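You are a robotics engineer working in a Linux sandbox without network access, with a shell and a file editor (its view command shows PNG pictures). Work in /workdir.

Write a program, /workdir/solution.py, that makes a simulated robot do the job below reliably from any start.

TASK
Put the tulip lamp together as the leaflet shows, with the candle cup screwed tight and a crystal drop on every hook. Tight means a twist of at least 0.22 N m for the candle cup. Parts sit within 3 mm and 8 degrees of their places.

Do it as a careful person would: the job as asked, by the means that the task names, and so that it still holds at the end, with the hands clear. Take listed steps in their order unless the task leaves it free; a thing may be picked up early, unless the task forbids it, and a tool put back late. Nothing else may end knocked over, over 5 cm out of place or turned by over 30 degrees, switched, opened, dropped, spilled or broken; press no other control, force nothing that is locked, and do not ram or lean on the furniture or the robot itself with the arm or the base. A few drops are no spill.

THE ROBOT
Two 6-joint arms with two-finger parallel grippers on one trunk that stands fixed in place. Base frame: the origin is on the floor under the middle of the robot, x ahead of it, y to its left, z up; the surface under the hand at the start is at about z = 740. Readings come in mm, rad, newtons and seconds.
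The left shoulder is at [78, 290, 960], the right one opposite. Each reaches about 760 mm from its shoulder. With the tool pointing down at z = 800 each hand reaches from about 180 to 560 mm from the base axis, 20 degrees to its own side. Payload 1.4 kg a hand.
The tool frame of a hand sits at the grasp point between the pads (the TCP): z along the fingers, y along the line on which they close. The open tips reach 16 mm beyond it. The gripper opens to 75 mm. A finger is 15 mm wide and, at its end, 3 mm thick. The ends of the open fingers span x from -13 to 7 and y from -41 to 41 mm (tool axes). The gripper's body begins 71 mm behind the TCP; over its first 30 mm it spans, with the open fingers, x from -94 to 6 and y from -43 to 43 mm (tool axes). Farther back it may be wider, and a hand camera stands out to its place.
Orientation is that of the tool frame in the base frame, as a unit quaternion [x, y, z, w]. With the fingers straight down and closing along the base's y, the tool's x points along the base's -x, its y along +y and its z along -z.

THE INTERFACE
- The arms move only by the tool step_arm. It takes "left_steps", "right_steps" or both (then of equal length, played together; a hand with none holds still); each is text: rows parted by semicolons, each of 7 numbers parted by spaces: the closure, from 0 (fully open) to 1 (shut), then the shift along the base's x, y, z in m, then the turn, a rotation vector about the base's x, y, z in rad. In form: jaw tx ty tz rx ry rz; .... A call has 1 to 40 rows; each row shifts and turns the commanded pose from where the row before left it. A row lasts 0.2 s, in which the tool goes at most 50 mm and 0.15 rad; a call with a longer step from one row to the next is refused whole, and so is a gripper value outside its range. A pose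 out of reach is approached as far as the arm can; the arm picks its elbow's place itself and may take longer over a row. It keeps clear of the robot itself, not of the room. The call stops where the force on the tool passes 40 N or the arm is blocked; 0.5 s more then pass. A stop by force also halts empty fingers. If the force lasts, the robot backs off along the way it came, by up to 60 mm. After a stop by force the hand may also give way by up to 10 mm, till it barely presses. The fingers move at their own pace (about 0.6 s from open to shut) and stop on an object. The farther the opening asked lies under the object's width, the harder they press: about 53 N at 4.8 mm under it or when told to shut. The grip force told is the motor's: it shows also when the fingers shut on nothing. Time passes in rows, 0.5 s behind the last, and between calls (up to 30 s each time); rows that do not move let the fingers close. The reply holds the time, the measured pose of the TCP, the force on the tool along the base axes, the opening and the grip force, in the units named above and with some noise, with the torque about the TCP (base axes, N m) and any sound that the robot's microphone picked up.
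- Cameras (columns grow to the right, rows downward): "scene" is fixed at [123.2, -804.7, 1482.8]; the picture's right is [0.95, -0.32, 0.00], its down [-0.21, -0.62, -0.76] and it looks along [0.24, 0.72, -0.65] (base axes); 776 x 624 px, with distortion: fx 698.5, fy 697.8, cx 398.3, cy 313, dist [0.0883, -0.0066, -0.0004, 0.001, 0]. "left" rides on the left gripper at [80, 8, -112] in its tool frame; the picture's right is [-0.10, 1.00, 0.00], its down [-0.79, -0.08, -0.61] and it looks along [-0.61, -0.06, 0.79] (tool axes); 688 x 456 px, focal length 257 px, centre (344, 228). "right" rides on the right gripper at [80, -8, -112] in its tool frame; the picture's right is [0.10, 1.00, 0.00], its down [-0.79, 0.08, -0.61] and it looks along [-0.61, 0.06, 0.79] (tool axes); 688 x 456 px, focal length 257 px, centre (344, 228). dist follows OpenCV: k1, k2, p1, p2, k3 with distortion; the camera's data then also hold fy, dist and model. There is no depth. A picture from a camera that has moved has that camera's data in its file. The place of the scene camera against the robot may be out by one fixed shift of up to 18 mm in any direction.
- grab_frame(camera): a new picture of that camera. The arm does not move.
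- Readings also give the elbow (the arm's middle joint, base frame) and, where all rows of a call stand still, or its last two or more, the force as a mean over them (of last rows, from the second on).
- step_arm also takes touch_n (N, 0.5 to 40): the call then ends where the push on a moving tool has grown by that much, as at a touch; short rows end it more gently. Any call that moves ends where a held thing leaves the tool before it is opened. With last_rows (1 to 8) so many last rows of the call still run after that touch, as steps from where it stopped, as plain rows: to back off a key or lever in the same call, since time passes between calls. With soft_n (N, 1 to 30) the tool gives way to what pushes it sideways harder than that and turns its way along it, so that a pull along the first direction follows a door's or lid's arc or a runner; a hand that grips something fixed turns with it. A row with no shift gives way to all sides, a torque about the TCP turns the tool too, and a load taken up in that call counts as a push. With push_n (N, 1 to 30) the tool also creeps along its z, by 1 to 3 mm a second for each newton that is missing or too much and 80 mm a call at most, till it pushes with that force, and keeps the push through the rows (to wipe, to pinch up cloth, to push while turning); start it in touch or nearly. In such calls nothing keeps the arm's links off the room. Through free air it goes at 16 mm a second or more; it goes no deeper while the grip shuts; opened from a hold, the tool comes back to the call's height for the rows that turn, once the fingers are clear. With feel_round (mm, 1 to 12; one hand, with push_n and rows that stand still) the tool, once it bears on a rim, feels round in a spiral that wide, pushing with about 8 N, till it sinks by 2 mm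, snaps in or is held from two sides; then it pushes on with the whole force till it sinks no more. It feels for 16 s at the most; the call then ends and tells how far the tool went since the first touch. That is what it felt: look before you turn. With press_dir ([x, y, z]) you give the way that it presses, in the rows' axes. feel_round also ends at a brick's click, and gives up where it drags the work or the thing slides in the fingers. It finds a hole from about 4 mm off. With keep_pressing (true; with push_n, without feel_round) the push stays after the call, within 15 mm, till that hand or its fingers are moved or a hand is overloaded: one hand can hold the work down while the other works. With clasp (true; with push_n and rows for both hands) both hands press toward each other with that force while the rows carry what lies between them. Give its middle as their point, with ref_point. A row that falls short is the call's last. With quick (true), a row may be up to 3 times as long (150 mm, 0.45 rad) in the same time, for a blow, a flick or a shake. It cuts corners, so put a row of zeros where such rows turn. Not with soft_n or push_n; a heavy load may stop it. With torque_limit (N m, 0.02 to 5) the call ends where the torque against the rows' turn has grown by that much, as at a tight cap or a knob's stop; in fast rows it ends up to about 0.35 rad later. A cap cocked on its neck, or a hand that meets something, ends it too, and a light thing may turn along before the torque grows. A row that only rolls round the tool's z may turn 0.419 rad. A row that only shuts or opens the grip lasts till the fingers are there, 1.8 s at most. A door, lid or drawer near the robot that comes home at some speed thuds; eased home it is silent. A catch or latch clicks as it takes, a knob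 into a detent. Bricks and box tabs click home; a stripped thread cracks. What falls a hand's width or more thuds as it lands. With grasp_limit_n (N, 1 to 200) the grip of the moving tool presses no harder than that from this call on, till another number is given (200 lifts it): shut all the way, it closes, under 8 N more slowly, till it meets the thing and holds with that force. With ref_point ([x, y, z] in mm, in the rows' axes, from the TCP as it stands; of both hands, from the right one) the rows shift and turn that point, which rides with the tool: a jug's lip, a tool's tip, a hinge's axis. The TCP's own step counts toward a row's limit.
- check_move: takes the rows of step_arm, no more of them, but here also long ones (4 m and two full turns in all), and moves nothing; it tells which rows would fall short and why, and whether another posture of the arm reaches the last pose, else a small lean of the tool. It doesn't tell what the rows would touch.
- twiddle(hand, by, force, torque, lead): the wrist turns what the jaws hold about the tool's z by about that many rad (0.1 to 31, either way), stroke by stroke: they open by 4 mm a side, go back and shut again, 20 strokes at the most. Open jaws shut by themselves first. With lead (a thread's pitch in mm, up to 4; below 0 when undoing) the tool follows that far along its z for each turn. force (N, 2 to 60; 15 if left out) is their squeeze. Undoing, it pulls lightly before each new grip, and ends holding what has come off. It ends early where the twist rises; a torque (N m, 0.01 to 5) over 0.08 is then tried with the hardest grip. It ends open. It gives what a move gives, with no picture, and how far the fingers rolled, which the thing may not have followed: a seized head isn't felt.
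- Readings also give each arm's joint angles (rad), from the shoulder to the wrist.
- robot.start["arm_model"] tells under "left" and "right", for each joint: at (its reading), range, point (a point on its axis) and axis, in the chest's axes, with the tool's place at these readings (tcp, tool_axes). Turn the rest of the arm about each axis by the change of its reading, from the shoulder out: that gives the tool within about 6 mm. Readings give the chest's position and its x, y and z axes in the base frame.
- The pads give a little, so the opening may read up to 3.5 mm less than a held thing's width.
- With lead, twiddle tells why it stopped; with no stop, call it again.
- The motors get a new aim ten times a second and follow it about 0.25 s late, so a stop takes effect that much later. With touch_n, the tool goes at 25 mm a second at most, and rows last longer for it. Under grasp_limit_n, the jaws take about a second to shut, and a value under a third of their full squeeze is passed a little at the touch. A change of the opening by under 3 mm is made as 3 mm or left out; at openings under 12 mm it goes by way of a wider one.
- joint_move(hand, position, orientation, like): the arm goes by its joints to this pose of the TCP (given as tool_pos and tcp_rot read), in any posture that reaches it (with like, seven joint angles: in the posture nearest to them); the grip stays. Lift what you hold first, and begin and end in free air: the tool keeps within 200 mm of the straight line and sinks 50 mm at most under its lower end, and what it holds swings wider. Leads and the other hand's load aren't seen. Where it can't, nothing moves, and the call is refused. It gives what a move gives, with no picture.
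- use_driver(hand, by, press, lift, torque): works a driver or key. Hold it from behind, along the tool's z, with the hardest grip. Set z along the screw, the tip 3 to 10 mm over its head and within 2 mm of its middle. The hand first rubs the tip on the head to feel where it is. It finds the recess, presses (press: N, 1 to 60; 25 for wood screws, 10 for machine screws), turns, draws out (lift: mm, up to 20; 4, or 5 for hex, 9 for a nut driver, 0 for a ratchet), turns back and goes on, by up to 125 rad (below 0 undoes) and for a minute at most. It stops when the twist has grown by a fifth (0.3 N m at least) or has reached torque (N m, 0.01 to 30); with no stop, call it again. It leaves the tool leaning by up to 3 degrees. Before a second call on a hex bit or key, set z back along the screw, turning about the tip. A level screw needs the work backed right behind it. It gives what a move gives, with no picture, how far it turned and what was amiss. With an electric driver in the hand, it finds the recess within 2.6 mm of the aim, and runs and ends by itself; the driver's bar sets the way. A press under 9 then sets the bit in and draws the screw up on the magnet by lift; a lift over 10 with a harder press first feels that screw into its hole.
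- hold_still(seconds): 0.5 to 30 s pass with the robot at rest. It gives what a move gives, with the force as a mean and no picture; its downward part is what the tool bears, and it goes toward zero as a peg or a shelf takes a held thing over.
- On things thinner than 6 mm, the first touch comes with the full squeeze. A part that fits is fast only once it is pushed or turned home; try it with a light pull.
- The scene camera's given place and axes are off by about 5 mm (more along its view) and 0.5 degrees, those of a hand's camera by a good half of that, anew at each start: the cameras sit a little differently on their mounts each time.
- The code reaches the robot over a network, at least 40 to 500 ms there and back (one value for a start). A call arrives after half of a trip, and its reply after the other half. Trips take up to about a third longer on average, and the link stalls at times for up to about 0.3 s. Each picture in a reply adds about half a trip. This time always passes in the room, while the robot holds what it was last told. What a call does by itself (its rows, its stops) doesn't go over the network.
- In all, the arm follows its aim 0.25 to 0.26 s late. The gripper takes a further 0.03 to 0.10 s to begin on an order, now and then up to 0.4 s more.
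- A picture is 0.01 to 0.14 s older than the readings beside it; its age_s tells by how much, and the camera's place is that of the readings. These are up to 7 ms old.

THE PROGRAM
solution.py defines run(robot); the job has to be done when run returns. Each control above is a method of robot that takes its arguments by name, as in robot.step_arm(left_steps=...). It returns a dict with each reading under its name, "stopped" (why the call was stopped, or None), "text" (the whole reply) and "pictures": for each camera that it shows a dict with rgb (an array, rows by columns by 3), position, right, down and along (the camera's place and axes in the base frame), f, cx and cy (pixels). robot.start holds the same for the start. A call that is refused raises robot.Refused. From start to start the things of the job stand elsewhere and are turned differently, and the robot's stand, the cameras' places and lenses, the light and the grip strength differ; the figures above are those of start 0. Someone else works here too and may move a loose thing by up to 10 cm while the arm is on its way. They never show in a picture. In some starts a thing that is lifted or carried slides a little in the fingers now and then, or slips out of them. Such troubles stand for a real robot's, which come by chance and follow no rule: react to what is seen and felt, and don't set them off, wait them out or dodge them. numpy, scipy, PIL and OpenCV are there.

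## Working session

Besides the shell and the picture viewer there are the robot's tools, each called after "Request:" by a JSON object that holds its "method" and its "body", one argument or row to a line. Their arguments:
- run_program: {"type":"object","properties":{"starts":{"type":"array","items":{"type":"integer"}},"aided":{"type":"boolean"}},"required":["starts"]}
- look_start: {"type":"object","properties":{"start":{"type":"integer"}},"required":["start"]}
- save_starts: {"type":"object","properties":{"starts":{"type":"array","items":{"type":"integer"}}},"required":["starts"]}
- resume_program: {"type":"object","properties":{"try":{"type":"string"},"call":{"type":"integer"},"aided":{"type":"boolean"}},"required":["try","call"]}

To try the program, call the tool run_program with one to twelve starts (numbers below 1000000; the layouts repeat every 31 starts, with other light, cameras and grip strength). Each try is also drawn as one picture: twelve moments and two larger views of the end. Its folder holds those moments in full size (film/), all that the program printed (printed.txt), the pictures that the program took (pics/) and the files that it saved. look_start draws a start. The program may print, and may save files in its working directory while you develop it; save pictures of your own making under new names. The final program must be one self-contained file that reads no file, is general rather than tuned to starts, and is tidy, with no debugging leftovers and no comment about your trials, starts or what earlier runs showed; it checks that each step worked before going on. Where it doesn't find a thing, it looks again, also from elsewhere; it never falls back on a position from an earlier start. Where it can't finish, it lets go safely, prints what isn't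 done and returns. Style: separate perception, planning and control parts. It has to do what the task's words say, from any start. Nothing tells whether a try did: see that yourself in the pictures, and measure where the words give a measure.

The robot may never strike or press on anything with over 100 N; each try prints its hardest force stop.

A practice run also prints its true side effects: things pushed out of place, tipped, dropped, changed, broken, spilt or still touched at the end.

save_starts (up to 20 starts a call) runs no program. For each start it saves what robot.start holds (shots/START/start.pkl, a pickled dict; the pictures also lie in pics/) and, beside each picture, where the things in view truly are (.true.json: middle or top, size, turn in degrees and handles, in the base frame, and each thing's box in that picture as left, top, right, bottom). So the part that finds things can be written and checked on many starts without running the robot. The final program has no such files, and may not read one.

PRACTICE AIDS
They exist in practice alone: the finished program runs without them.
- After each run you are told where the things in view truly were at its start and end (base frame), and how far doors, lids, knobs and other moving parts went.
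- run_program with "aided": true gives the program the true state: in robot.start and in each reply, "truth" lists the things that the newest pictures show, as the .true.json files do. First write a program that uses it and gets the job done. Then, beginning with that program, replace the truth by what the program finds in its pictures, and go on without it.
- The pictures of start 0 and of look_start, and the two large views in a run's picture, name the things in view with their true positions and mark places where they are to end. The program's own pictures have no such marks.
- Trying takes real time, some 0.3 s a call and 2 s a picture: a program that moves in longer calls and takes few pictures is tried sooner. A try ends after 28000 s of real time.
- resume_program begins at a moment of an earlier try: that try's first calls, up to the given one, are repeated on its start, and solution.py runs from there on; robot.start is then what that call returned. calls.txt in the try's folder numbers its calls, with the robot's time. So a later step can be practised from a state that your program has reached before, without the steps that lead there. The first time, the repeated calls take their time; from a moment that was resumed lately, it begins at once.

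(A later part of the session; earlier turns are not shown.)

```bash
cd /workdir && cat src/50_planning.py
```

```text
# ======================================================================
# Planning: room to move
# ======================================================================

AMPLE = 30.0                    # gaps wider than this are all the same
ARM_GUARD, TRUNK_GUARD = 36.0, 8.0      # what the robot itself keeps between its parts
RAISING = np.array([0, -1.0, 0.15, 0.6, 0, 0])      # a change of posture that lifts the hand


def gap(a, b, guard=0.0):
    """The gap between two solids, each a shape with its pose, less a guard."""
    (shape_a, T_a), (shape_b, T_b), ample = a, b, AMPLE + guard
    least = np.linalg.norm(apply(T_a, shape_a.middle) - apply(T_b, shape_b.middle)) - shape_a.size - shape_b.size
    if least < ample:
        a_in_b = inverse(T_b) @ T_a
        least = shape_b.distance(apply(a_in_b, shape_a.middle)[None], np.inf)[0] - shape_a.size
        if least < ample:
            least = min(shape_b.distance(apply(a_in_b, shape_a.cloud), ample).min(),
                        shape_a.distance(apply(inverse(a_in_b), shape_b.cloud), ample).min())
    return least - guard


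def height_over_table(solid):
    shape, T = solid
    return (shape.cloud @ T[2, :3]).min() + T[2, 3] - TABLE_Z


def load_of(hand):
    """What a hand holds, as a shape with its pose in the tool frame."""
    return hand.held and (hand.held.shape, hand.held.frame.local())


def arm_solids(hand, q, opening, load=None):
    """The fingers, palm, camera, wrist, forearm, upper arm and, if any, the load."""
    T = hand.tool_at(q)
    links = hand.kinematics.link_solids(hand.calibration.true_joints(q))[::-1]
    return ([(finger_shape(round(opening)), T), (PALM, T), (STALK, T)] + links
            + ([(load[0], T @ load[1])] if load else []))


def present_solids(hand):
    return arm_solids(hand, hand.q, hand.opening, load_of(hand))


class Clearance:
    """Measures how far one arm, with its load, keeps from everything else.

    The fingers may touch the things in `felt`, the load those in `met`; both may brush those in `grazed`.
    """

    def __init__(self, place, hand, opening, load=None, felt=(), met=(), grazed=(), absent=(), other_arm=()):
        self.hand, self.opening, self.load = hand, opening, load
        self.felt, self.met, self.grazed, self.other_arm = felt, met, grazed, list(other_arm)
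        self.things = {name: (body.shape, body.frame.world()) for name, body in place.things.items()
                       if name not in absent and all(body is not each.held for each in place.hands)}

    def gaps(self, q):
        for k, solid in enumerate(arm_solids(self.hand, q, self.opening, self.load)):
            for name in ["table", *self.things]:
                if name not in (self.felt if k == 0 else self.met if k == 6 else ()):
                    width = height_over_table(solid) if name == "table" else gap(solid, self.things[name])
                    if width < -2 or k not in (0, 6) or name not in self.grazed:
                        yield width
            yield from (gap(solid, other, ARM_GUARD) for other in self.other_arm)
            yield from (gap(solid, (part, np.eye(4)), TRUNK_GUARD) for part in TRUNK if k not in (4, 5))

    def __call__(self, q, needed=-np.inf):
        """The least gap at a posture; the search ends at one under `needed`."""
        least = AMPLE
        for width in self.gaps(q):
            least = min(least, width)
            if least < needed:
                break
        return least

    def least(self, postures, needed):
        least = AMPLE
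        for q in postures:
            least = least if least < needed else min(least, self(q, needed))
        return least


def joint_distance(a, b):
    return np.linalg.norm((b - a) * (1.3, 1.3, 1.0, 0.7, 0.6, 0.35))


def densified(corners, step=0.045):
    """The postures along straight pieces in joint space, without the first."""
    return [q for a, b in zip(corners, corners[1:]) for q in np.linspace(a, b, int(joint_distance(a, b) / step) + 2)[1:]]


def straight(start, end, step=8.0):
    """The poses along the straight way from one to another, without the first."""
    d = difference(start, end)
    count = int(max(np.linalg.norm(d[:3]), 100 * np.linalg.norm(d[3:])) / step) + 1
    return [blend(start, end, k / count) for k in range(1, count + 1)]


def detour(is_free, start, goal):
    """The corners of a way that is found by growing a random tree from either end, or None."""
    dice, trees = np.random.default_rng(0), [[[start]], [[goal]]]
    for count in range(70):
        target = (start + dice.uniform() * (goal - start) + dice.uniform(0, 0.6) * RAISING
                  + dice.normal(0, (0.3, 0.25, 0.3, 0.4, 0.4, 0.3)))
        for tree in trees[::1 if count % 2 else -1]:
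            branch = min(tree, key=lambda corners: joint_distance(corners[-1], target))
            tree.append(branch + list(takewhile(is_free, densified([branch[-1], target])))[-1:])
            target = tree[-1][-1]
        if joint_distance(trees[0][-1][-1], trees[1][-1][-1]) < 1e-6:
            corners = trees[0][-1] + trees[1][-1][-2::-1]
            for k in range(len(corners) - 2, 0, -1):
                if all(map(is_free, densified([corners[k - 1], corners[k + 1]]))):
                    del corners[k]
            return corners
    return None


def route(clearance, goal):
    """A free way from the present posture to another, or None. It may be as tight as its ends only near them."""
    start = clearance.hand.q
    ends = [(q, clearance(q) - 1.5) for q in (start, goal)]
    plain = [[]] + [vias for lift in (0.12, 0.25, 0.45) for vias in (
        [goal + lift * RAISING], [start + lift * RAISING], [start + lift * RAISING, goal + lift * RAISING])]

    def is_free(margin, q):
        needed = min(margin, *(room + 25 * joint_distance(q, end) for end, room in ends))
        return clearance.hand.kinematics.slack(q) > 0 and clearance(q, needed) >= needed
    for margin in (22, 12, 6):
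        for vias in plain:
            path = densified([start] + vias + [goal])
            if all(is_free(margin, q) for q in path[2::3] + path[0::3] + path[1::3]):
                return path
        corners = margin < 22 and detour(partial(is_free, margin), start, goal)
        if corners:
            return densified(corners)
    return None


def strain(hand, q):
    """How much a posture is to be avoided; infinite if it can't be had."""
    slack = hand.kinematics.slack(q)
    if slack < 0.06:
        return np.inf
    return 0.1 / slack + 0.6 * (q[4] - np.pi / 2) ** 2 + 0.08 * q[5] ** 2


def crowding(least_gap, needed=3.0):
    return np.inf if least_gap < needed else 8 / least_gap


def crampedness(room):
    return (np.maximum(130 - room, 0) / 45) ** 2


def cheapest(candidates, surcharge):
    """The best of some (cost, item) pairs, once a surcharge is added, which is worked out for promising ones only."""
    best_cost, best = np.inf, None
    for cost, item in sorted(candidates, key=lambda candidate: candidate[0]):
        if cost + 0.5 >= best_cost:
            break
        cost += surcharge(item)
        if cost < best_cost:
            best_cost, best = cost, item
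    return best_cost, best


# ======================================================================
# Planning: where to take hold and how to put down
# ======================================================================

# The tool's pose on an upright part, the fingers' opening before and at the grip, a cost,
# and by how much the closing fingers tip the part over toward the hand.
Hold = namedtuple("Hold", "tool opening width cost scoop", defaults=[np.eye(4)])
Pick = namedtuple("Pick", "hand hold tool")         # the tool's pose is in the part's frame
Way = namedtuple("Way", "cost start goal")          # two poses between which a part goes straight to its place
Errand = namedtuple("Errand", "name ways met")      # a part, the ways to its place, and what it may touch there
STANDOFF = 50.0
CUP_GRIP = 28.0                                     # the height at which the fingers hold the cup


def hold_on_axis(height, tilt, pad=(0, 0, 0), aside=0):
    """The tool pose that has this point between the pads on the part's axis."""
    return pose(UP * height, tool_axes(aside * DEG, tilt * DEG)) @ pose(-np.array(pad, float))


def pinch_on_rim(swing, side):
    """The tool pose that has the shade's flared lip between the pads, swung in the plane of that lip."""
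    flare = rotation([0, -SHADE_FLARE, 0]) @ np.diag([-1.0, 1, -1]) @ rotation(UP * side * 90 * DEG)
    return pose((-SHADE_LIP[0], 0, SHADE_LIP[1]), flare @ rotation([0, swing * DEG, 0])) @ pose((-swing / 20, 0, -9.5))


def rim_holds():
    """Pinches of the shade's lip. Swung any farther, the broad back of the inner finger would ride on the rim."""
    return [Hold(pinch_on_rim(swing, side), 26, 5, 0.5 * (swing / 30) ** 2) for swing in (0, 15, 30, -25) for side in (1, -1)]


def holds_of(kind):
    if kind == "foot":
        return [Hold(hold_on_axis(122, tilt), 45, 7.8, abs(tilt - 25) / 60) for tilt in (0, 15, 30, 45, 60, 70)]
    if kind == "stem":
        return [Hold(hold_on_axis(56, tilt, (0, 0, 4)), 68, 37.5, abs(tilt - 40) / 50) for tilt in (15, 30, 40, 50, 60, 68)]
    if kind == "dish":
        return [Hold(hold_on_axis(6.5, tilt, (tilt / 14, 0, 12.5)), 48, 32, (tilt / 40) ** 2) for tilt in range(0, 51, 10)]
    if kind == "cup":
        return [Hold(hold_on_axis(CUP_GRIP, tilt, (0, 0, 7)), 75, 55, tilt / 30) for tilt in (0, 15, 30, 45, 55)]
    if kind == "candle":
        return [Hold(hold_on_axis(52, tilt, (0, 0, 4)), 48, 20, abs(tilt - 35) / 50) for tilt in (15, 25, 35, 45, 55, 65)]
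    if kind == "drop":
        return [Hold(hold_on_axis(38, tilt, (0, 0, 7), aside), 30, 14.5, abs(tilt - 55) / 20 + abs(aside) / 25)
                for tilt in (34, 41, 48, 55) for aside in (0, 15, -15, 30, -30, 45, -45)]
    return rim_holds()


def far_holds_of(kind):
    """Holds that don't suit the lamp, but are good for fetching a part nearer or for turning it."""
    if kind == "drop":
        return [Hold(hold_on_axis(38, tilt, (0, 0, 7), aside + 22.5), 30, 14.5, tilt / 60)
                for tilt in (0, 15, 30) for aside in (0, 45, 90, 135)]
    if kind == "dish":
        return [Hold(shifted(hold_on_axis(6.5, tilt, (2, 0, 11.5)), (-HOOK[1, 0] - 1, 0, 0)), 24, 2.4, 2 + tilt / 60)
                for tilt in (40, 48)]
    if kind == "shade":
        pinches = [(pinch_on_rim(0, side), -side * scoop * DEG) for side in (1, -1) for scoop in (14, 26, 38)]
        return [Hold(tool @ scoop, 30, 5, 2 + 3 * abs(angle), scoop) for tool, angle in pinches
                for scoop in [turned(np.eye(4), (angle, 0, 0), np.array([0, 0, 9.5]))]]
    return []


def fallen_holds_of(kind):
    """Holds for a part that has fallen over. Narrow, shallow ones let the hand lean sideways."""
    height, width, fits = {"stem": (56, 37.5, [(58, 6), (46, 11.5)]), "candle": (45, 20, [(36, 9.5), (27, 12)]),
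                           "cup": (CUP_GRIP, 55, [(72, 7)]), "shade": (9, 44, [(64, 4)]),
                           "drop": (35, 14.5, [(27, 10.5), (21, 11.5)])}[kind]
    tilts = {"cup": range(-150, 151, 15), "shade": (-150, -135, -120, -105, -90, -75, 120, 135, 150)}.get(
        kind, (-130, -120, -110, -100, -90, -80, -70, -60, -40, 50, 58, 66, 74, 82, 90, 98, 106, 114, 122, 132))
    asides = (22.5, -22.5, 67.5, -67.5) if kind == "drop" else (0,)
    holds = [Hold(hold_on_axis(height, tilt, (0, 0, depth), aside), opening, width, 12 / (opening - width))
             for (opening, depth), tilt, aside in product(fits, tilts, asides)]
    return holds + rim_holds() * (kind == "shade")


def backed_off(tool, distance=STANDOFF):
    return shifted(tool, -distance * tool[:3, 2])


def drawn_back(hand, tool, distance=STANDOFF):
    """The tool backed off, and tilted outward if the arm is too short for that."""
    tool = backed_off(tool, distance)
    axis = unit(np.cross(tool[:3, 3] - hand.base(), UP))
    for tilt in np.linspace(0, distance / 150, 6):
        tilted = turned(tool, tilt * axis, tool[:3, 3])
        if hand.kinematics.slack(hand.posture_for(tilted)) > 0.05:
            return tilted
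    return tool


def drawn_in(hand, tool):
    """The tool moved toward the arm's base, if the arm is too short for it as it is."""
    nearer = [shifted(tool, distance * unit((hand.base() - tool[:3, 3]) * (1, 1, 0))) for distance in range(0, 41, 4)]
    return next((T for T in nearer if hand.kinematics.slack(hand.posture_for(T)) > 0.02), tool)


def on_cup(T, hold, turn):
    return upright(T[0, 3], T[1, 3], turn, T[2, 3]) @ hold.tool


def longest_run(flags):
    """The indices of the longest unbroken stretch of true flags that lie on a circle."""
    best, run = [], []
    for k in list(range(len(flags))) * 2:
        run = (run + [k])[-len(flags):] if flags[k] else []
        best = max(best, run, key=len)
    return best


def share_hidden(eye, points, solids):
    return np.any([shape.hides(apply(inverse(T), eye), apply(inverse(T), points)) for shape, T in solids], axis=0).mean()


def spaced(spots, costs, count, spacing=40.0):
    """The cheapest places that keep a distance from each other, as (cost, place) pairs."""
    kept = []
    for k in np.argsort(costs):
        if len(kept) < count and all(np.linalg.norm(spots[k] - other) > spacing for _, other in kept):
            kept.append((costs[k], spots[k]))
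    return kept


class Planner:
    """Chooses holds, places and viewpoints."""

    def __init__(self, place):
        self.place = place

    # ---- errands

    @staticmethod
    def lowered(name, goal, rise, met=(), turns=range(0, 360, 10)):
        goals = [goal @ upright(0, 0, turn * DEG, 0) for turn in turns]
        return Errand(name, [Way(0, shifted(each, rise * UP), each) for each in goals], met)

    def onto_table(self, name, spot):
        return self.lowered(name, upright(*spot[:2]), 30)

    def onto_lamp(self, name):
        goal = self.place.pose("foot") @ pose(SEATS[name] * UP)
        return self.lowered(name, goal, TOPS[name] + 18 - SEATS[name], self.place.family("foot"))

    @staticmethod
    def onto_hook(name, hooks):
        attitudes = [((twist / 9) ** 2 + tip / 8, rotation([0, tip * DEG, 0]) @ rotation(UP * (turn + twist) * DEG))
                     for turn in (0, 180) for twist in (0, -5, 5, -14, 14) for tip in (0, 7, 14)]
        return Errand(name, [Way(cost, at_hook(hook, attitude, HOOK[2] + (22, 1)), at_hook(hook, attitude))
                             for hook in hooks for cost, attitude in attitudes], ["dish"])

    def putting_down(self, name, hands, lying):
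        """Errands, with their costs, that put a part where one of these hands reaches it well."""
        place, kind = self.place, kind_of(name)
        spots, room, reaches = self.free_spots(name)
        reach = np.min([reaches[place.hands.index(hand)] for hand in hands], axis=0)
        spots = spaced(spots, np.abs(reach - 410) / 60 + crampedness(room), 10)
        if kind == "drop":
            errands = [(abs(turn) / 30, self.lowered(name, place.pose("rack") @ hole, 30, ["rack"], (turn, turn + 180)))
                       for hole in place.free_holes(name) for turn in (0, 20, -20, 40, -40, 65, -65, 90)]
        else:
            errands = [(cost, self.onto_table(name, spot)) for cost, spot in spots]
        return errands + [(cost + 3, self.lowered(name, upright(*spot[:2], turn * DEG) @ resting(kind, tilt), 30))
                          for tilt in FALLEN.get(kind, [])[:lying] for cost, spot in spots[:4] for turn in range(0, 360, 45)]

    def aside(self, hand):
        """The handiest errand that rids a hand of what it holds, if need be a little above the table, or None."""
        errands = [(cost + 2 * short, errand._replace(ways=[way._replace(goal=shifted(way.goal, short * UP)) for way in errand.ways]))
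                   for cost, errand in self.putting_down(hand.held.name, [hand], True) for short in (0, 8, 16)]
        return cheapest(errands, lambda errand: self.put(errand, hand, hand.held.frame.local(), hand.hold.opening)[0])[1]

    def fetching(self, name, making_way_for=None):
        """The errand that brings a part to where it is best taken anew for the lamp, or None."""
        fallen, holds = rest_tilt(name, self.place.pose(name)) > 0, self.holds_for(name, far=True)

        def surcharge(errand):
            cost, later = self.pick(errand, holds)[0], self.supposing(name, errand.ways[0].goal)
            if cost == np.inf or making_way_for and not later.can_lift(making_way_for):
                return np.inf
            return max(cost + min(later.pick_to_fit(name)[0], 30 if fallen else np.inf) - 9, 0)
        return cheapest(self.putting_down(name, self.place.hands, fallen), surcharge)[1]

    def clearing(self, name):
        """The errand that takes away a loose part which keeps the hands from this one, or None."""
        loose_parts = [other for other in SEATS if other != name and self.place.things[other].frame.parent is None]
        errands = (self.fetching(other, name) for other in loose_parts if self.without([other]).can_lift(name))
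        return next(filter(None, errands), None)

    def rise_to_clear(self, name):
        """How far to lift a part so that it is free of the table, the rack or the lamp."""
        T = self.place.pose(name)
        offset = (T - self.place.pose("foot"))[:3, 3]
        if name in TOPS and np.hypot(*offset[:2]) < 25:
            return max(TOPS[name] + 18 - offset[2], 1)
        wanted = 47 if lean(T) > 1 else 32
        return np.clip(wanted + 5 - height_over_table((self.place.things[name].shape, T)), 1, wanted)

    def way_out(self, name):
        """The poses through which a held part gets free of the hook, or of whatever else it is at."""
        place, T = self.place, self.place.pose(name)
        if kind_of(name) == "drop":
            hook = place.hook(place.hook_near(T))
            eye = apply(inverse(hook) @ T, EYE_HEIGHT * UP)[::2]
            if np.linalg.norm(eye - HOOK[1]) < 20:
                along = [HOOK[1]] * bool(eye[0] < HOOK[1, 0] + 3) + [HOOK[2] + (2, 1)]
                points = along if place.is_threaded(name) else [(HOOK[2, 0] + 12, eye[1])]
                return [at_hook(hook, (inverse(hook) @ T)[:3, :3], point) for point in points + [HOOK[2] + (22, 1)]]
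        return [shifted(T, self.rise_to_clear(name) * UP)]

    # ---- taking and putting

    def holds_for(self, name, far=False):
        kind = kind_of(name)
        return fallen_holds_of(kind) if rest_tilt(name, self.place.pose(name)) else holds_of(kind) + far_holds_of(kind) * far

    def pick(self, errand, holds=None):
        """The best way to take a part for an errand, with its cost."""
        place, name, T = self.place, errand.name, self.place.pose(errand.name)
        candidates, later, grazed = [], {}, ["table"] + ["rack"] * (rest_tilt(name, T) > 0)
        for hand, hold in product(place.hands, holds or self.holds_for(name)):
            step = 180 if kind_of(name) == "drop" else 60 if hold.width < 3 else 10
            for turn in range(0, 360, step):
                tool = upright(0, 0, turn * DEG, 0) @ hold.tool
                candidates.append((strain(hand, hand.posture_for(T @ tool)) + hold.cost, Pick(hand, hold, tool)))

        def surcharge(pick):
            hand, hold, tool = pick.hand, pick.hold, T @ pick.tool
            if later.get((hand, id(hold))) == np.inf:
                return np.inf
            clearance = Clearance(place, hand, hold.opening, felt=[name], grazed=grazed)
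            postures = [hand.posture_for(each) for each in (tool, drawn_back(hand, tool, 25), drawn_back(hand, tool))]
            if min(hand.kinematics.slack(q) for q in postures + [hand.posture_for(shifted(tool, 30 * UP))]) < 0.03:
                return np.inf
            cost = crowding(clearance.least(postures, 3)) + self.drawbacks(name, hand, tool)
            if cost < np.inf and errand.ways and (hand, id(hold)) not in later:
                later[hand, id(hold)] = self.put(errand, hand, hold.scoop @ inverse(hold.tool), hold.opening)[0] - 0.3
            return cost + later.get((hand, id(hold)), 0)
        return cheapest(candidates, surcharge)

    def drawbacks(self, name, hand, tool):
        """The cost of the trunk hiding a part from the hand that nears it, and of like approaches having failed."""
        points = apply(self.place.pose(name), self.place.things[name].shape.cloud[::7])
        hidden = max(share_hidden(apply(backed_off(tool, way), CAMERA_PLACE), points, TRUNK_SCREENS[:1]) for way in (0, STANDOFF))
        failures = [difference(tool, failed) for whose, failed in self.place.failed_approaches if whose is hand]
        return 6 * hidden + 2.5 * sum(np.linalg.norm(d[:3]) < 25 and np.linalg.norm(d[3:]) < 25 * DEG for d in failures)

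    def put(self, errand, hand, grip, opening):
        """The best way for a part that has the pose `grip` in the hand, with its cost."""
        load, back = (self.place.things[errand.name].shape, grip), inverse(grip)
        clearance = Clearance(self.place, hand, opening, load, met=errand.met, grazed=["table"], absent=[errand.name])

        def postures(way):
            return [hand.posture_for(T @ back) for T in (way.goal, way.start)]
        ahead = [way for way in errand.ways if (way.goal - way.start)[:3, 3] @ (way.goal @ back)[:3, 2] > 0
                 and strain(hand, hand.posture_for(way.goal @ back)) < np.inf]
        return cheapest([(way.cost + max(strain(hand, q) for q in postures(way)), way) for way in ahead],
                        lambda way: crowding(clearance.least(postures(way), 2), 2))

    def turning(self, wanted):
        """A hand and hold that turn the cup clockwise, with the turn to begin at and the longest stroke."""
        T, step = self.place.pose("cup"), 10 * DEG
        candidates = []
        for hand, hold in product(self.place.hands, holds_of("cup")):
            postures = [hand.posture_for(on_cup(T, hold, k * step)) for k in range(36)]
            run = longest_run([strain(hand, q) < 2.2 for q in postures])
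            if len(run) > 3:
                candidates.append((hold.cost + max(wanted / step / len(run), 1), (hand, hold, postures, run)))

        def surcharge(candidate):
            hand, hold, postures, run = candidate
            clearance = Clearance(self.place, hand, hold.opening, felt=["cup"])
            before, run[:] = len(run), longest_run([k in run and clearance(postures[k], 6) >= 6 for k in range(36)])
            return max(wanted / step / len(run), 1) - max(wanted / step / before, 1) if len(run) > 3 else np.inf
        best = cheapest(candidates, surcharge)[1]
        if best is None:
            return None
        hand, hold, _, run = best
        stroke = min(wanted, (len(run) - 1) * step)
        return hand, hold, run[0] * step + ((len(run) - 1) * step + stroke) / 2, stroke

    def without(self, names):
        """A planner for the workplace as it would be without these things."""
        place = self.place.imagined()
        for name in names:
            del place.things[name]
        return Planner(place)

    def bare(self):
        return self.without(self.place.carried_by("dish"))

    def can_lift(self, name):
        return self.pick(Errand(name, [], ()), self.holds_for(name, far=True))[1] is not None

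    def pick_to_fit(self, name):
        """The best way to take a part for the lamp, with its cost, were the lamp turned to suit."""
        if kind_of(name) != "drop":
            return self.pick(self.onto_lamp(name))
        return self.bare().pick(self.onto_hook(name, [self.place.hook(0, turn * DEG) for turn in range(0, 360, 20)]))

    def next_drop(self):
        """Of the drops that don't hang yet, the nearest one that can be taken, else the nearest, with the cost."""
        names = sorted(self.place.unhung(), key=lambda name: self.place.pose(name)[0, 3])
        costs = ((name, self.pick_to_fit(name)[0]) for name in names)
        return next((each for each in costs if each[1] < np.inf), (names[0], np.inf))

    def turn_for(self, name):
        """How far to turn the lamp clockwise, so that a free hook suits the way in which a drop can be taken."""
        place, pick, bare, step = self.place, self.pick_to_fit(name)[1], self.bare(), 10 * DEG
        costs = np.array([bare.put(self.onto_hook(name, [place.hook(0, k * step)]), pick.hand, inverse(pick.hold.tool),
                                   pick.hold.opening)[0] for k in range(36)])
        ease = np.maximum(costs.min() + 1.0 - costs, 0) ** 0.5
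        gains = [sum(ease[(6 * number - k) % 36] for number in place.free_hooks()) for k in range(36)]
        return 0.0 if gains[0] > 0.4 else (2 + np.argmax((gains - np.arange(36) / 30)[2:])) * step

    def viewpoint(self, hand, points, beside, keep_off=(), across=None, slope=0.0):
        """A posture from which a hand's camera sees these points well: looking down by `slope`, across a line of sight."""
        place, target = self.place, np.mean(points, axis=0)
        mount = hand.calibration.mount.local()
        clearance = Clearance(place, hand, hand.opening, load_of(hand), other_arm=beside + list(keep_off))
        screens = list(clearance.things.values()) + beside + TRUNK_SCREENS
        eyes = [target + distance * (np.cos(rise) * level(azimuth) + np.sin(rise) * UP) for distance in (170, 220, 290)
                for rise in slope + np.array([8, 22, 40]) * DEG for azimuth in np.arange(0, 360, 15) * DEG]
        tools = [pose(eye, tool_axes(heading(target - eye) + aside * DEG, tilt * DEG)) @ pose(-mount[:3, 3])
                 for eye in eyes if np.hypot(*(eye - hand.base())[:2]) < 520
                 for aside, tilt in product((-32, 0, 32), (10, 30, 50, 70))]

        def cost_of(tool):
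            camera = tool @ mount
            local = apply(inverse(camera), points)
            slopes = np.abs(local[:, :2]) / np.maximum(local[:, 2:], 1)
            if (slopes > (1.1, 0.75)).any():
                return np.inf
            sight = target - camera[:3, 3]
            alike = 0 if across is None else (unit(sight * (1, 1, 0)) @ unit(across * (1, 1, 0))) ** 2
            return np.linalg.norm(sight) / 100 + 3 * alike + 1.5 * (unit(sight)[2] + 1.5 * slope) ** 2 + 0.5 * slopes.max()
        options = [(cost_of(tool), tool) for tool in tools]
        options = [(cost, hand.posture_for(tool)) for cost, tool in options if cost < np.inf]
        candidates = [(cost + strain(hand, q), q) for cost, q in options] + [(cost_of(hand.tool()) - 0.6, hand.q)]

        def surcharge(q):
            tool = hand.tool_at(q)
            eye, own = apply(tool, mount[:3, 3]), [(finger_shape(round(hand.opening), 3), tool), (PALM, tool)]
            flanks = np.vstack([points + width * unit(np.cross(target - eye, UP)) for width in (-32, 32)])
            hidden = share_hidden(eye, points + 22 * unit(eye - points), screens + own)
            return np.inf if hidden > 0.7 else 5 * hidden + 4 * share_hidden(eye, flanks, own) + crowding(clearance(q, 14), 14)
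        return cheapest([each for each in candidates if each[0] < np.inf], surcharge)[1]

    # ---- places on the table

    def free_spots(self, name):
        """Places on the table with room for a thing, the room that each has, and how far it is from each arm."""
        place, grid = self.place, Grid((260, -420), (620, 421), 15.0)
        cloud = place.things[name].shape.cloud
        radius, room = np.hypot(*cloud[:, :2].T).max(), np.full(len(grid.points), 150.0)
        for other, body in place.things.items():
            if other not in place.family(name) and all(body is not hand.held for hand in place.hands):
                local = inverse(body.frame.world())
                for z in (5, 35, 110):
                    room = np.minimum(room, body.shape.distance(apply(local, grid.points + z * UP), 150))
        good = (room > radius + 8) & (place.table.margin(grid.points) > min(radius, 60) + 12)
        spots = grid.points[good]
        return spots, room[good], np.array([np.hypot(*(spots - hand.base())[:, :2].T) for hand in place.hands])

    def supposing(self, name, T):
        """A planner for the workplace as it would be with a thing resting there."""
        place = self.place.imagined()
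        place.attach(name, None, T, loose(0, 0))
        return Planner(place)

    def lamp_spot(self):
        """Where to build: within one hand's reach from above and the other's from the side, with room."""
        spots, room, reaches = self.free_spots("foot")
        near, far = np.sort(reaches, axis=0)
        to_rack = reaches[np.argmin([np.linalg.norm(hand.base() - self.place.pose("rack")[:3, 3]) for hand in self.place.hands])]
        costs = (np.maximum(near - 385, 0) / 50 + np.maximum(near - 480, 0) / 10 + np.maximum(300 - near, 0) / 40
                 + np.maximum(far - 540, 0) / 50 + np.maximum(450 - to_rack, 0) / 15 + crampedness(room))

        def surcharge(spot):
            moving = self.pick(self.onto_table("foot", spot))[0]
            return np.inf if moving == np.inf else self.supposing("foot", upright(*spot[:2])).hindrance()
        return cheapest(spaced(spots, costs, 10), surcharge)[1]

    def hindrance(self):
        """Build the lamp in thought, and add up the costs of the steps that aren't easy."""
        place, total = self.place, 0.0
        for name in ("stem", "dish", "cup", "candle", "shade"):
            total += np.clip(self.pick_to_fit(name)[0] - 4, 0, 6)
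            place.attach(name, place.things["foot"].frame, pose(SEATS[name] * UP), loose(0, 0))
            if name == "cup":
                total += 20 * (self.turning(210 * DEG) is None)
                total += np.clip(self.next_drop()[1] - 6, 0, 12)
        return total
```

```bash
cd /workdir && cat src/80_job.py
```

```text
# ======================================================================
# The job
# ======================================================================

class Assembly(Worker):
    """The steps of the leaflet."""

    HOVER = 7.0
    TRIES = [(0, 0, 0)] * 2 + [2.2 * level(k * np.pi / 2) for k in (0, 2, 1, 3)]       # how far off the axis to aim
    TIGHT, AMPLY_TIGHT = 0.33, 0.45     # N m over the wrist's own friction; 0.22 is asked for

    def on_axis(self, height, turn=0.0):
        return self.place.pose("foot") @ upright(0, 0, turn, height)

    def set_foot(self):
        if self.place.holder("foot"):
            self.put_aside(self.place.holder("foot"))
        spot = self.planner.lamp_spot()
        if spot is None:
            raise Trouble("there is no place to build the lamp")
        if np.linalg.norm(spot - self.place.pose("foot")[:3, 3]) > 20:
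            errand = self.planner.onto_table("foot", spot)
            self.set_down(errand, self.pick_up(errand))

    def situation(self, hand):
        """Where two opposite points of the lamp are, and where on its part a hand holds."""
        return np.vstack([apply(self.place.pose("foot"), [(50, 0, 0), (-50, 0, 0)]), inverse(hand.held.frame.local())[:3, 3]])

    def look_at_lamp(self, hand, planned):
        """Look with both cameras; the situation must still be about the one planned for."""
        support = self.look(self.place.hands, "foot")
        *moved, slid = np.linalg.norm(self.situation(hand) - planned, axis=1)
        if not support["foot"].sure(self.evidence) or max(moved) > 15:
            raise Trouble("the lamp has been moved")
        if support[hand.held.name].doubtful() or slid > 10:
            raise Trouble(f"the {hand.held.name} doesn't sit in the hand as it should")

    # ---- parts that go on the lamp's axis

    def fit(self, name):
        """Put a part on the lamp and see that it sits there."""
        place, seat = self.place, THREAD_START if name == "cup" else SEATS[name]
        if not self.sits(name, seat):
            hand, turn = self.bring(name)
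            self.enter(name, hand, turn)
            for depth in (2, 14):                               # the arm is soft: against friction it has to aim lower
                self.reach(hand, self.tool_with(hand, self.on_axis(seat - depth, turn)), speed=50.0, free=False)
                if place.pose(name)[2, 3] < TABLE_Z + seat + 8:
                    break
            self.let_go(hand, "foot", (1, 1, 3, 0.02, 0.02, 0.05))
            if not (self.sees(name) and self.sits(name, seat)):
                raise Trouble(f"the {name} doesn't sit in its place")

    def sits(self, name, seat):
        T = inverse(self.on_axis(seat)) @ self.place.pose(name)
        return (name in self.place.carried_by("foot") and np.hypot(*T[:2, 3]) < 3 and -5 < T[2, 3] < 3.5
                and lean(T) < 6 * DEG)

    def bring(self, name):
        """Take a part and hold it over the lamp, watched by the other hand. Returns the hand and the part's turn."""
        self.make_handy(name)
        hand = self.pick_up(self.planner.onto_lamp(name))
        way = self.carry(self.planner.onto_lamp(name), hand)
        self.watch(hand, [self.on_axis(ENTRIES[name] + z)[:3, 3] for z in (-25, -5, 10, 30)], way)
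        return hand, heading((inverse(self.place.pose("foot")) @ way.goal)[:, 0])

    def enter(self, name, hand, turn):
        """Line a held part up with the lamp's axis and lower it a little past the entry."""
        place, planned, entry = self.place, self.situation(hand), ENTRIES[name]
        self.look_at_lamp(hand, planned)
        for aside in self.TRIES:
            heights = [z + self.HOVER for z in (TOPS[name], entry) if TABLE_Z + z < place.pose(name)[2, 3]]
            self.reach(hand, *(self.tool_with(hand, self.on_axis(z, turn)) for z in heights + [entry + self.HOVER]), speed=50.0)
            for _ in range(3):
                self.look_at_lamp(hand, planned)
                before, sinking = hand.q, hand.point_jacobian(place.pose(name)[:3, 3])[:, 1]
                self.trim(hand, hand.held.frame.local()[:3, 3], apply(self.on_axis(entry), aside), unit(sinking), 0.5)
                if np.abs(hand.q - before).max() < 0.004:
                    break
            grip, sink = hand.held.frame.local(), (entry - 8 + TABLE_Z - place.pose(name)[2, 3]) / sinking[2]
            self.motion.follow(hand, [hand.q + [0, sink, 0, 0, 0, 0]], 20.0, free=False)
            if self.has_entered(name, hand, planned, grip):
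                return
            self.reach(hand, self.tool_with(hand, self.on_axis(entry - 14, turn)), speed=20.0, free=False)
            if self.has_entered(name, hand, planned, grip):
                return
        raise Trouble(f"the {name} doesn't go on")

    def has_entered(self, name, hand, planned, grip):
        """Whether a part is past the entry. The socket hides the candle's end, so its depth is told by the hand's way."""
        self.look_at_lamp(hand, planned)
        entry = inverse(self.on_axis(ENTRIES[name]))
        seen, felt = ((entry @ T)[:3, 3] for T in (self.place.pose(name), hand.tool() @ grip))
        return (felt if name == "candle" else seen)[2] < -3.5 and np.hypot(*seen[:2]) < 5

    # ---- turning the cup

    def get_round_cup(self, angle):
        """Bring a hand to the cup to turn it. Returns the hand, the turn it is at and the stroke it can make."""
        place = self.place
        for _ in range(3):
            plan = self.planner.turning(angle)
            if plan is None:
                raise Trouble("no hand can turn the cup")
            hand, hold, start, stroke = plan
            tools = [on_cup(place.pose("cup"), hold, turn) for turn in np.linspace(start, start - stroke, 5)]
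            if self.approach("foot", Pick(hand, hold, inverse(place.pose("foot")) @ tools[0]), tools[1:]):
                return hand, start, stroke
        raise Trouble("the lamp keeps being moved")

    def swing(self, hand, start, end, speed=300.0, free=False):
        """Take the hand round the cup from one turn to another."""
        T = self.place.pose("cup")
        turns = np.linspace(start, end, int(abs(end - start) / 0.1) + 2)[1:]
        self.reach(hand, *(on_cup(T, hand.hold, turn) for turn in turns), speed=speed, free=free)

    def grip_cup(self, hand):
        self.motion.jaws(hand, 0)
        if not hand.grips():
            raise Trouble("the fingers missed the cup")

    def release_cup(self, hand, turned_by):
        """Open the fingers and see how the lamp stands. Returns how far it has turned more than expected."""
        place, expected = self.place, self.place.pose("foot") @ upright(0, 0, turned_by, 0)
        dragged = upright(*apply(hand.tool() @ inverse(hand.hold.tool), CUP_GRIP * UP)[:2], heading(expected[:, 0]))
        self.motion.jaws(hand, hand.hold.opening)
        views = [place.view(hand)]
        T = place.best_pose("foot", [expected, dragged], standing(5, 0.1), views)[0]
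        place.stand("foot", place.best_turn("foot", T, views)[0], 2.0)
        place.loosen("cup", (0, 0, 1, 0, 0, 0))
        if not place.refine(views, (5, 3, 2))["foot"].sure():
            raise Trouble("the lamp isn't where the fingers left it")
        return wrap(heading(place.pose("foot")[:, 0]) - heading(expected[:, 0]))

    def screw_cup(self):
        """Run the cup down till the lamp turns along; then bear down on it and tighten it."""
        hand, start, stroke = self.get_round_cup(210 * DEG)
        end, twists = start - stroke, []
        for count in range(int(12 * np.pi / stroke)):
            if count:
                self.swing(hand, end, start, free=True)
            self.grip_cup(hand)
            self.swing(hand, start, end)
            twists.append(self.motion.twist(hand))
            dragged = abs(self.release_cup(hand, 0.0)) > 10 * DEG
            if (dragged or twists[-1] > np.median(twists) + 0.09) and count * stroke > 3 * np.pi:
                self.swing(hand, end, start - stroke / 4, free=True)
                if self.tighten(hand, start - stroke / 4, end, min(np.median(twists), 0.15)):
                    self.withdraw(hand, 40)
                    return
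        raise Trouble("the cup doesn't get tight")

    def tighten(self, hand, start, end, friction):
        self.grip_cup(hand)
        turns, twist = np.arange(start, end, -8 * DEG), 0.0
        for k, (before, after) in enumerate(zip(turns, turns[1:])):
            if k in (0, 5):
                self.motion.bear_down(hand, 18 if k == 0 else 26)
            self.swing(hand, before, after, speed=100.0)
            twist = max(twist, self.motion.twist(hand) - friction)
            if twist > self.AMPLY_TIGHT:
                break
        self.motion.bear_down(hand, 0)
        self.release_cup(hand, 0.0)
        return twist > self.TIGHT

    def turn_lamp(self, angle):
        """Turn the whole lamp clockwise, the way that tightens the cup."""
        while angle > 12 * DEG:
            hand, start, stroke = self.get_round_cup(angle)
            self.grip_cup(hand)
            self.swing(hand, start, start - stroke, speed=100.0)
            self.release_cup(hand, -stroke)
            self.withdraw(hand, 40)
            angle -= stroke

    # ---- drops

    def hang(self, name):
        """Hang a drop on a free hook and see that it hangs there."""
        place, planner = self.place, self.planner
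        if name in place.carried_by("dish"):
            return
        if not place.holder(name):
            self.make_handy(name)
            self.turn_lamp(planner.turn_for(name))
        hand = self.pick_up(planner.onto_hook(name, map(place.hook, place.free_hooks())))
        way = self.carry(planner.onto_hook(name, map(place.hook, place.free_hooks())), hand)
        number, planned, (valley, tip) = place.hook_near(way.goal), self.situation(hand), HOOK[1:]
        attitude = (inverse(place.hook(number)) @ way.goal)[:3, :3]

        def eye_at(point):
            return self.tool_with(hand, at_hook(place.hook(number), attitude, point))
        self.watch(hand, apply(place.hook(number), [(r, 0, z) for r, z in (valley, tip, tip + (8, 0), valley - (0, 25))]), way)
        self.look_at_lamp(hand, planned)
        self.reach(hand, eye_at(tip + (7, 1)), speed=40.0)
        self.look_at_lamp(hand, planned)
        eye, hook = apply(hand.held.frame.local(), EYE_HEIGHT * UP), place.hook(number)
        self.trim(hand, eye, apply(hook, (tip[0], 0, tip[1])), hook[:3, 0], 1.2)
        self.reach(hand, eye_at(tip + (-3, -1)), eye_at(valley + (0.5, 1)), speed=25.0)
        self.look_at_lamp(hand, planned)
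        if not place.is_threaded(name):
            raise Trouble(f"the {name} has missed its hook")
        self.reach(hand, eye_at(valley - (0, EYE_PLAY)), speed=25.0)
        self.let_go(hand, "dish", loose(2, 0.05))
        place.hang(name, number, heading(attitude[:, 0]))
        support = self.look(place.hands, name)
        if not convincing(name, place.pose(name), support[name]):
            raise Trouble(f"the {name} doesn't hang on its hook")
        for other in place.carried_by("dish"):
            if support[other].total > 80 and support[other].share() < 0.33:
                self.seek(other)

    # ---- the whole

    def steps(self):
        """Each step's words, what does it, and the thing that it is about."""
        yield "look over the table", self.survey, None
        yield "stand the foot", self.set_foot, "foot"
        for name in ("stem", "dish", "cup"):
            yield f"put the {name} on", partial(self.fit, name), name
        yield "screw the cup tight", self.screw_cup, "cup"
        while self.place.unhung():
            name = self.planner.next_drop()[0]
            yield "hang the drops", partial(self.hang, name), name
        for name in ("candle", "shade"):
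            yield f"put the {name} in", partial(self.fit, name), name

    def recover(self, name, keep_hold):
        """After a step went wrong, get the hands free and find the lamp and the step's things again."""
        place = self.place
        self.back_out()
        for each in dict.fromkeys(self.handled + [name, "foot"]) if name else ():
            hand = place.holder(each)
            if hand is None:
                self.seek(each)
            elif not (self.sees(each) and each == name and keep_hold):
                self.put_aside(hand)

    def persist(self, step, name, attempts=8):
        """Do a step, starting it anew if it goes wrong. Returns whether it got done."""
        self.handled = []
        for attempt in range(attempts):
            self.evidence = max(0.4 - 0.05 * attempt, 0.28)
            try:
                if attempt:
                    self.recover(name, keep_hold=attempt % 3 > 0)
                step()
                return True
            except (Trouble, self.motion.robot.Refused) as trouble:
                print(f"Trouble: {trouble}")
        return False

    def leave(self):
        """End with empty hands, clear of everything."""
        self.back_out()
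        for hand in self.place.hands:
            if hand.held:
                self.put_aside(hand)
        for hand in self.place.hands:
            self.park(hand)


def run(robot):
    assembly = Assembly(robot)
    for words, step, name in assembly.steps():
        if not assembly.persist(step, name):
            print(f"Not done: {words}, and all that comes after it in the leaflet.")
            break
    else:
        print("The lamp is together.")
    assembly.persist(assembly.leave, None, 2)
```

```bash
cd /workdir && cat src/70_skills.py
```

```text
# ======================================================================
# Skills: moving, looking, taking and leaving
# ======================================================================

# Where the left hand looks over the table from, and where it rests: x, y, z, then heading and tilt in degrees.
SURVEY = [(300, 170, 1010, -30, 8), (440, 330, 1000, -20, 20), (330, 330, 1040, 12, 14), (250, 400, 1000, -10, 5)]
SECOND_SURVEY = [(470, 150, 1050, -25, 30), (520, 300, 1060, 10, 35), (400, 460, 1020, 5, 20), (290, 260, 980, -45, 0)]
RESTS = [SURVEY[-1], (215, 460, 1040, 35, 10), (420, 440, 1100, 15, 40), (130, 490, 1060, 70, 10), (480, 300, 1130, 0, 55)]
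GRIP_FORCES = {"candle": 20, "drop": 25}                         # N; the other parts get the full squeeze


def posture_at(hand, stop):
    x, y, z, azimuth, tilt = stop
    return hand.kinematics.joints(pose((x, y * hand.side, z), tool_axes(azimuth * DEG * hand.side, tilt * DEG)))


def posture(hand, tool):
    q = hand.posture_for(tool)
    if hand.kinematics.slack(q) < -0.02:
        raise Trouble(f"the {hand.name} arm can't reach there")
    return q


class Worker:
    """What the robot can do with any of the things."""

    def __init__(self, robot):
        self.place = Workplace(robot)
        self.planner = Planner(self.place)
        self.motion = Motion(robot, self.place.hands)
        self.handled = []                                       # what has been taken hold of in the present step
        self.evidence = 0.4                                     # the share of an outline that has to show

    # ---- moving

    def travel(self, hand, *tools):
        """Go to the first of these poses through free air. The other arm makes way for all of them."""
        other, postures = self.place.other(hand), [posture(hand, tool) for tool in tools]
        needed = [solid for q in postures for solid in arm_solids(hand, q, hand.opening, load_of(hand))]
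        if min(gap(a, b, ARM_GUARD) for a in needed for b in present_solids(other)) < 12 or not self.go(hand, postures[0]):
            self.park(other, needed)
            if not self.go(hand, postures[0]):
                raise Trouble(f"the {hand.name} arm has no free way")

    def go(self, hand, q, room=0.0, keep_off=()):
        """Go round everything as it stands to a posture, if that has this much room. Returns whether it did."""
        beside = present_solids(self.place.other(hand))
        if Clearance(self.place, hand, hand.opening, load_of(hand), other_arm=beside + list(keep_off))(q, room) < room:
            return False
        if joint_distance(hand.q, q) < 0.02:
            return True
        path = route(Clearance(self.place, hand, hand.opening, load_of(hand), other_arm=beside), q)
        if path is not None and self.motion.follow(hand, path, 150.0 if hand.held else 220.0):
            raise Trouble(f"the {hand.name} arm was stopped on its way")
        return path is not None

    def park(self, hand, keep_off=()):
        """Put a hand out of the way, unless it has a load, which is to stay over the table. Returns whether it did."""
        return not hand.held and any(self.go(hand, posture_at(hand, stop), 12, keep_off) for stop in RESTS)

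    def reach(self, hand, *tools, speed=80.0, free=True):
        """Take the tool along straight lines. Unless it moves `free`, it goes on pressing at the end."""
        path = []
        for start, end in zip((hand.tool(),) + tools, tools):
            path += [posture(hand, tool) for tool in straight(start, end)]
        if self.motion.follow(hand, path, speed, free):
            raise Trouble(f"the {hand.name} hand met something")

    def withdraw(self, hand, distance=STANDOFF):
        self.reach(hand, drawn_back(hand, hand.tool(), distance))

    def trim(self, hand, point, target, way, tolerance, nudges=5):
        """Nudge the wrist till a point of the tool frame lies on the line through `target` along `way`."""
        across, drive = np.eye(3) - np.outer(way, way), self.motion.drives[hand]
        bias = drive.bias
        for count in range(nudges + 1):
            here = apply(hand.tool(), point)
            error = across @ (target - here)
            if np.linalg.norm(error) < tolerance:
                return
            if np.linalg.norm(error) < 8 and count < nudges:
                change = np.linalg.lstsq(across @ hand.point_jacobian(here)[:, 3:5], error, rcond=None)[0]
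                self.motion.nudge(hand, np.r_[0, 0, 0, np.clip(change, -0.012, 0.012), 0])
        drive.bias = bias                                       # the hand is probably in touch with something

    # ---- looking

    def views_from(self, stops):
        """What each empty hand's camera sees from those of the stops that it can get to, and the scene."""
        views = []
        for hand in self.place.hands:
            self.park(self.place.other(hand))
            views += [self.place.view(hand) for stop in stops if not hand.held and self.go(hand, posture_at(hand, stop), 20)]
        return views + [self.place.view()]

    def survey(self):
        """Look over the whole table."""
        place, pictures = self.place, self.motion.robot.start["pictures"]
        views = []
        if place.table is None:
            views = [place.view(hand, pictures[hand.name]) for hand in place.hands] + [place.view(None, pictures["scene"])]
            for hand, view in zip(place.hands, views):
                place.gauge_camera(hand, view)
        for hand in place.hands:
            self.motion.jaws(hand, 0)
        for hand in place.hands:
            self.park(hand)
            place.gauge_camera(hand, place.view(hand))
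        for stops in (SURVEY, SECOND_SURVEY):
            views += self.views_from(stops)
            place.survey(views)
            if set(LOOKS) <= set(place.things):
                return
        missing = [kind for kind in LOOKS if kind not in place.things and kind not in ("leaflet", "block")]
        if missing:
            raise Trouble("not in sight: " + ", ".join(missing))

    def look(self, hands, wanted):
        """Bring the estimate up to date from these hands' cameras, above all of one thing. Returns each thing's support."""
        place = self.place
        place.unsettle()
        views = [place.view(hand) for hand in hands]
        support = place.refine(views)
        found = [name for name in place.strays(support, wanted) if place.search_nearby(name, views, support[name])]
        found += [hand for hand in hands if hand.held and support[hand.held.name].share() < 0.58
                  and place.search_in_hand(hand, views, support[hand.held.name])]
        support = place.refine(views) if found else support
        return place.refine(views) if place.search_turn(views, support["hooks"]) else support

    def sees(self, name, *hands):
        """Whether a look with these hands' cameras, else with both, shows a thing where it is taken to be."""
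        return self.look(hands or self.place.hands, name)[name].sure(self.evidence + 0.07 * (kind_of(name) == "drop"))

    def watch(self, hand, points, way):
        """Put the other hand where its camera sees these points from the side, while this one goes its way."""
        other, tool = self.place.other(hand), self.tool_with(hand, way.goal)
        later = (arm_solids(hand, posture(hand, tool), hand.opening, load_of(hand))
                 + arm_solids(hand, posture(hand, drawn_back(hand, tool, 35)), hand.hold.opening))
        sight = np.mean(points, axis=0) - apply(hand.tool(), CAMERA_PLACE)
        q = self.planner.viewpoint(other, np.array(points), present_solids(hand), later, sight)
        if q is not None:
            self.go(other, q)

    def views_of(self, point):
        """What the cameras see, at one time, of the table round a point."""
        place = self.place
        points = np.r_[point[:2], TABLE_Z + 30] + 100 * np.array([level(k * np.pi / 2) for k in range(4)] + [0 * UP])
        unknown = [(Shape(box((-150, -150, 0), (150, 150, 50)), spacing=40.0), upright(*point[:2]))]
        for hand in [hand for hand in place.hands if not hand.held]:
            q = self.planner.viewpoint(hand, points, present_solids(place.other(hand)), unknown, slope=25 * DEG)
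            if q is None or not self.go(hand, q):
                self.park(hand)
        return [place.view(hand) for hand in place.hands] + [place.view()]

    def seek(self, name):
        """Find a thing again, near where it was last or else anywhere, and whatever it has knocked over."""
        place, last = self.place, self.place.pose(name)[:3, 3]
        for stops in (None, SURVEY, SECOND_SURVEY):
            views = self.views_from(stops) if stops else self.views_of(last)
            for other in place.strays(place.refine(views), name):
                if other != name:
                    place.relocate(other, views, place.pose(other)[:3, 3])
            if place.relocate(name, views, None if stops else last):
                place.refine(views)
                return
        raise Trouble(f"the {name} is nowhere to be seen")

    # ---- taking

    def pick_up(self, errand, holds=None):
        """Take a part and lift it clear, unless it is held already. Returns the hand."""
        place, name = self.place, errand.name
        if place.holder(name):
            return place.holder(name)
        self.handled.append(name)
        for _ in range(4):
            pick = self.planner.pick(errand, holds)[1]
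            if pick is None:
                raise Trouble(f"the {name} is out of reach")
            tool = place.pose(name) @ pick.tool
            place.failed_approaches.append((pick.hand, tool))
            if self.approach(name, pick, [shifted(tool, 30 * UP)]):
                self.close_on(name, pick)
                place.failed_approaches.pop()
                self.lift(pick.hand)
                return pick.hand
        raise Trouble(f"the {name} keeps being moved")

    def approach(self, name, pick, onward=()):
        """Bring the open fingers round a thing. Returns False if it has been moved."""
        place, (hand, hold, on_part) = self.place, pick
        planned = place.pose(name)
        tool, hand.hold = planned @ on_part, hold
        self.motion.jaws(hand, hold.opening)
        self.travel(hand, drawn_back(hand, tool), tool, *onward)
        for distance in (14, 0, 14, 0):
            if not self.sees(name, hand):
                raise Trouble(f"the {name} isn't where it was")
            if np.linalg.norm((place.pose(name) @ on_part - planned @ on_part)[:3, 3]) > 12:
                self.reach(hand, drawn_back(hand, tool))
                return False
            tool = place.pose(name) @ on_part
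            self.reach(hand, drawn_back(hand, tool, distance))
            if distance == 0:
                self.trim(hand, np.zeros(3), tool[:3, 3], tool[:3, 2], 1.8, nudges=3)
                miss = apply(inverse(tool), hand.tool()[:3, 3])
                if np.hypot(*miss[:2]) < 5 and miss[2] > -4.5:
                    return True
        raise Trouble(f"the fingers don't get round the {name}")

    def close_on(self, name, pick):
        place, (hand, hold, on_part) = self.place, pick
        self.motion.jaws(hand, 0, GRIP_FORCES.get(kind_of(name), 200))
        if not hand.grips():
            raise Trouble(f"the fingers missed the {name}")
        grip = inverse(hand.tool()) @ place.pose(name)
        grip[1, 3] -= (grip @ on_part)[1, 3]
        hand.held = place.things[name]
        place.attach(name, hand.frame, hold.scoop @ grip, loose(1.0, 0.02))

    def lift(self, hand):
        """Raise what a hand holds till it is free, and see that it has come along."""
        name = hand.held.name
        for _ in range(2):
            self.reach(hand, drawn_in(hand, shifted(hand.tool(), self.planner.rise_to_clear(name) * UP)))
            if not self.sees(name, hand):
                raise Trouble(f"the {name} doesn't sit in the hand as it should")
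            if self.planner.rise_to_clear(name) < 18:
                return

    # ---- leaving

    @staticmethod
    def tool_with(hand, T):
        """The tool's pose at which what it holds has this one."""
        return T @ inverse(hand.held.frame.local())

    def carry(self, errand, hand):
        """Bring what a hand holds to the start of the best way to its place. Returns that way."""
        way = self.planner.put(errand, hand, hand.held.frame.local(), hand.hold.opening)[1]
        if way is None:
            self.put_aside(hand)
            raise Trouble(f"the {errand.name} has to be taken anew")
        self.travel(hand, self.tool_with(hand, way.start), self.tool_with(hand, way.goal))
        return way

    def let_go(self, hand, parent, spread):
        """Open the fingers, take the thing as resting on `parent`, and draw back."""
        place, name = self.place, hand.held.name
        T = place.pose(name)
        if parent is None:
            place.stand(name, T, 3.0)
        else:
            place.attach(name, place.things[parent].frame, inverse(place.pose(parent)) @ T, spread)
        hand.held = None
        self.motion.jaws(hand, hand.hold.opening)
        self.motion.relax(hand)
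        self.withdraw(hand, 35)

    def set_down(self, errand, hand):
        """Leave what a hand holds on the table or in the rack."""
        way = self.carry(errand, hand)
        self.look([hand], errand.name)
        self.reach(hand, self.tool_with(hand, way.start), speed=40.0)
        self.reach(hand, self.tool_with(hand, shifted(way.goal, -1.5 * UP)), speed=40.0, free=False)
        self.let_go(hand, "rack" if "rack" in errand.met else None, loose(1.5, 0.05))
        if not self.sees(errand.name, hand):
            raise Trouble(f"the {errand.name} isn't where it was put")

    def make_handy(self, name):
        """If a part can't be taken for the lamp as it is, make room round it, or put it down nearer, upright or turned."""
        planner = self.planner
        for _ in range(5):
            if self.place.holder(name) or planner.pick_to_fit(name)[1]:
                return
            errand = planner.fetching(name) if planner.can_lift(name) else planner.clearing(name)
            if errand is None:
                break
            self.set_down(errand, self.pick_up(errand, planner.holds_for(errand.name, far=True)))
        raise Trouble(f"the {name} is out of reach")

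    def put_aside(self, hand):
        errand = self.planner.aside(hand)
        if errand is None:
            raise Trouble(f"there is nowhere to put the {hand.held.name}")
        self.set_down(errand, hand)

    def back_out(self):
        """Free the hands from whatever they were at."""
        for hand in self.place.hands:
            self.motion.bear_down(hand, 0)
            if hand.held:
                way = self.planner.way_out(hand.held.name)
                self.reach(hand, *(drawn_in(hand, self.tool_with(hand, T)) for T in way), speed=40.0)
            elif hand.hold:
                self.motion.jaws(hand, max(hand.hold.opening, hand.opening))
                if Clearance(self.place, hand, hand.opening)(hand.q) < 12:
                    self.withdraw(hand)
```

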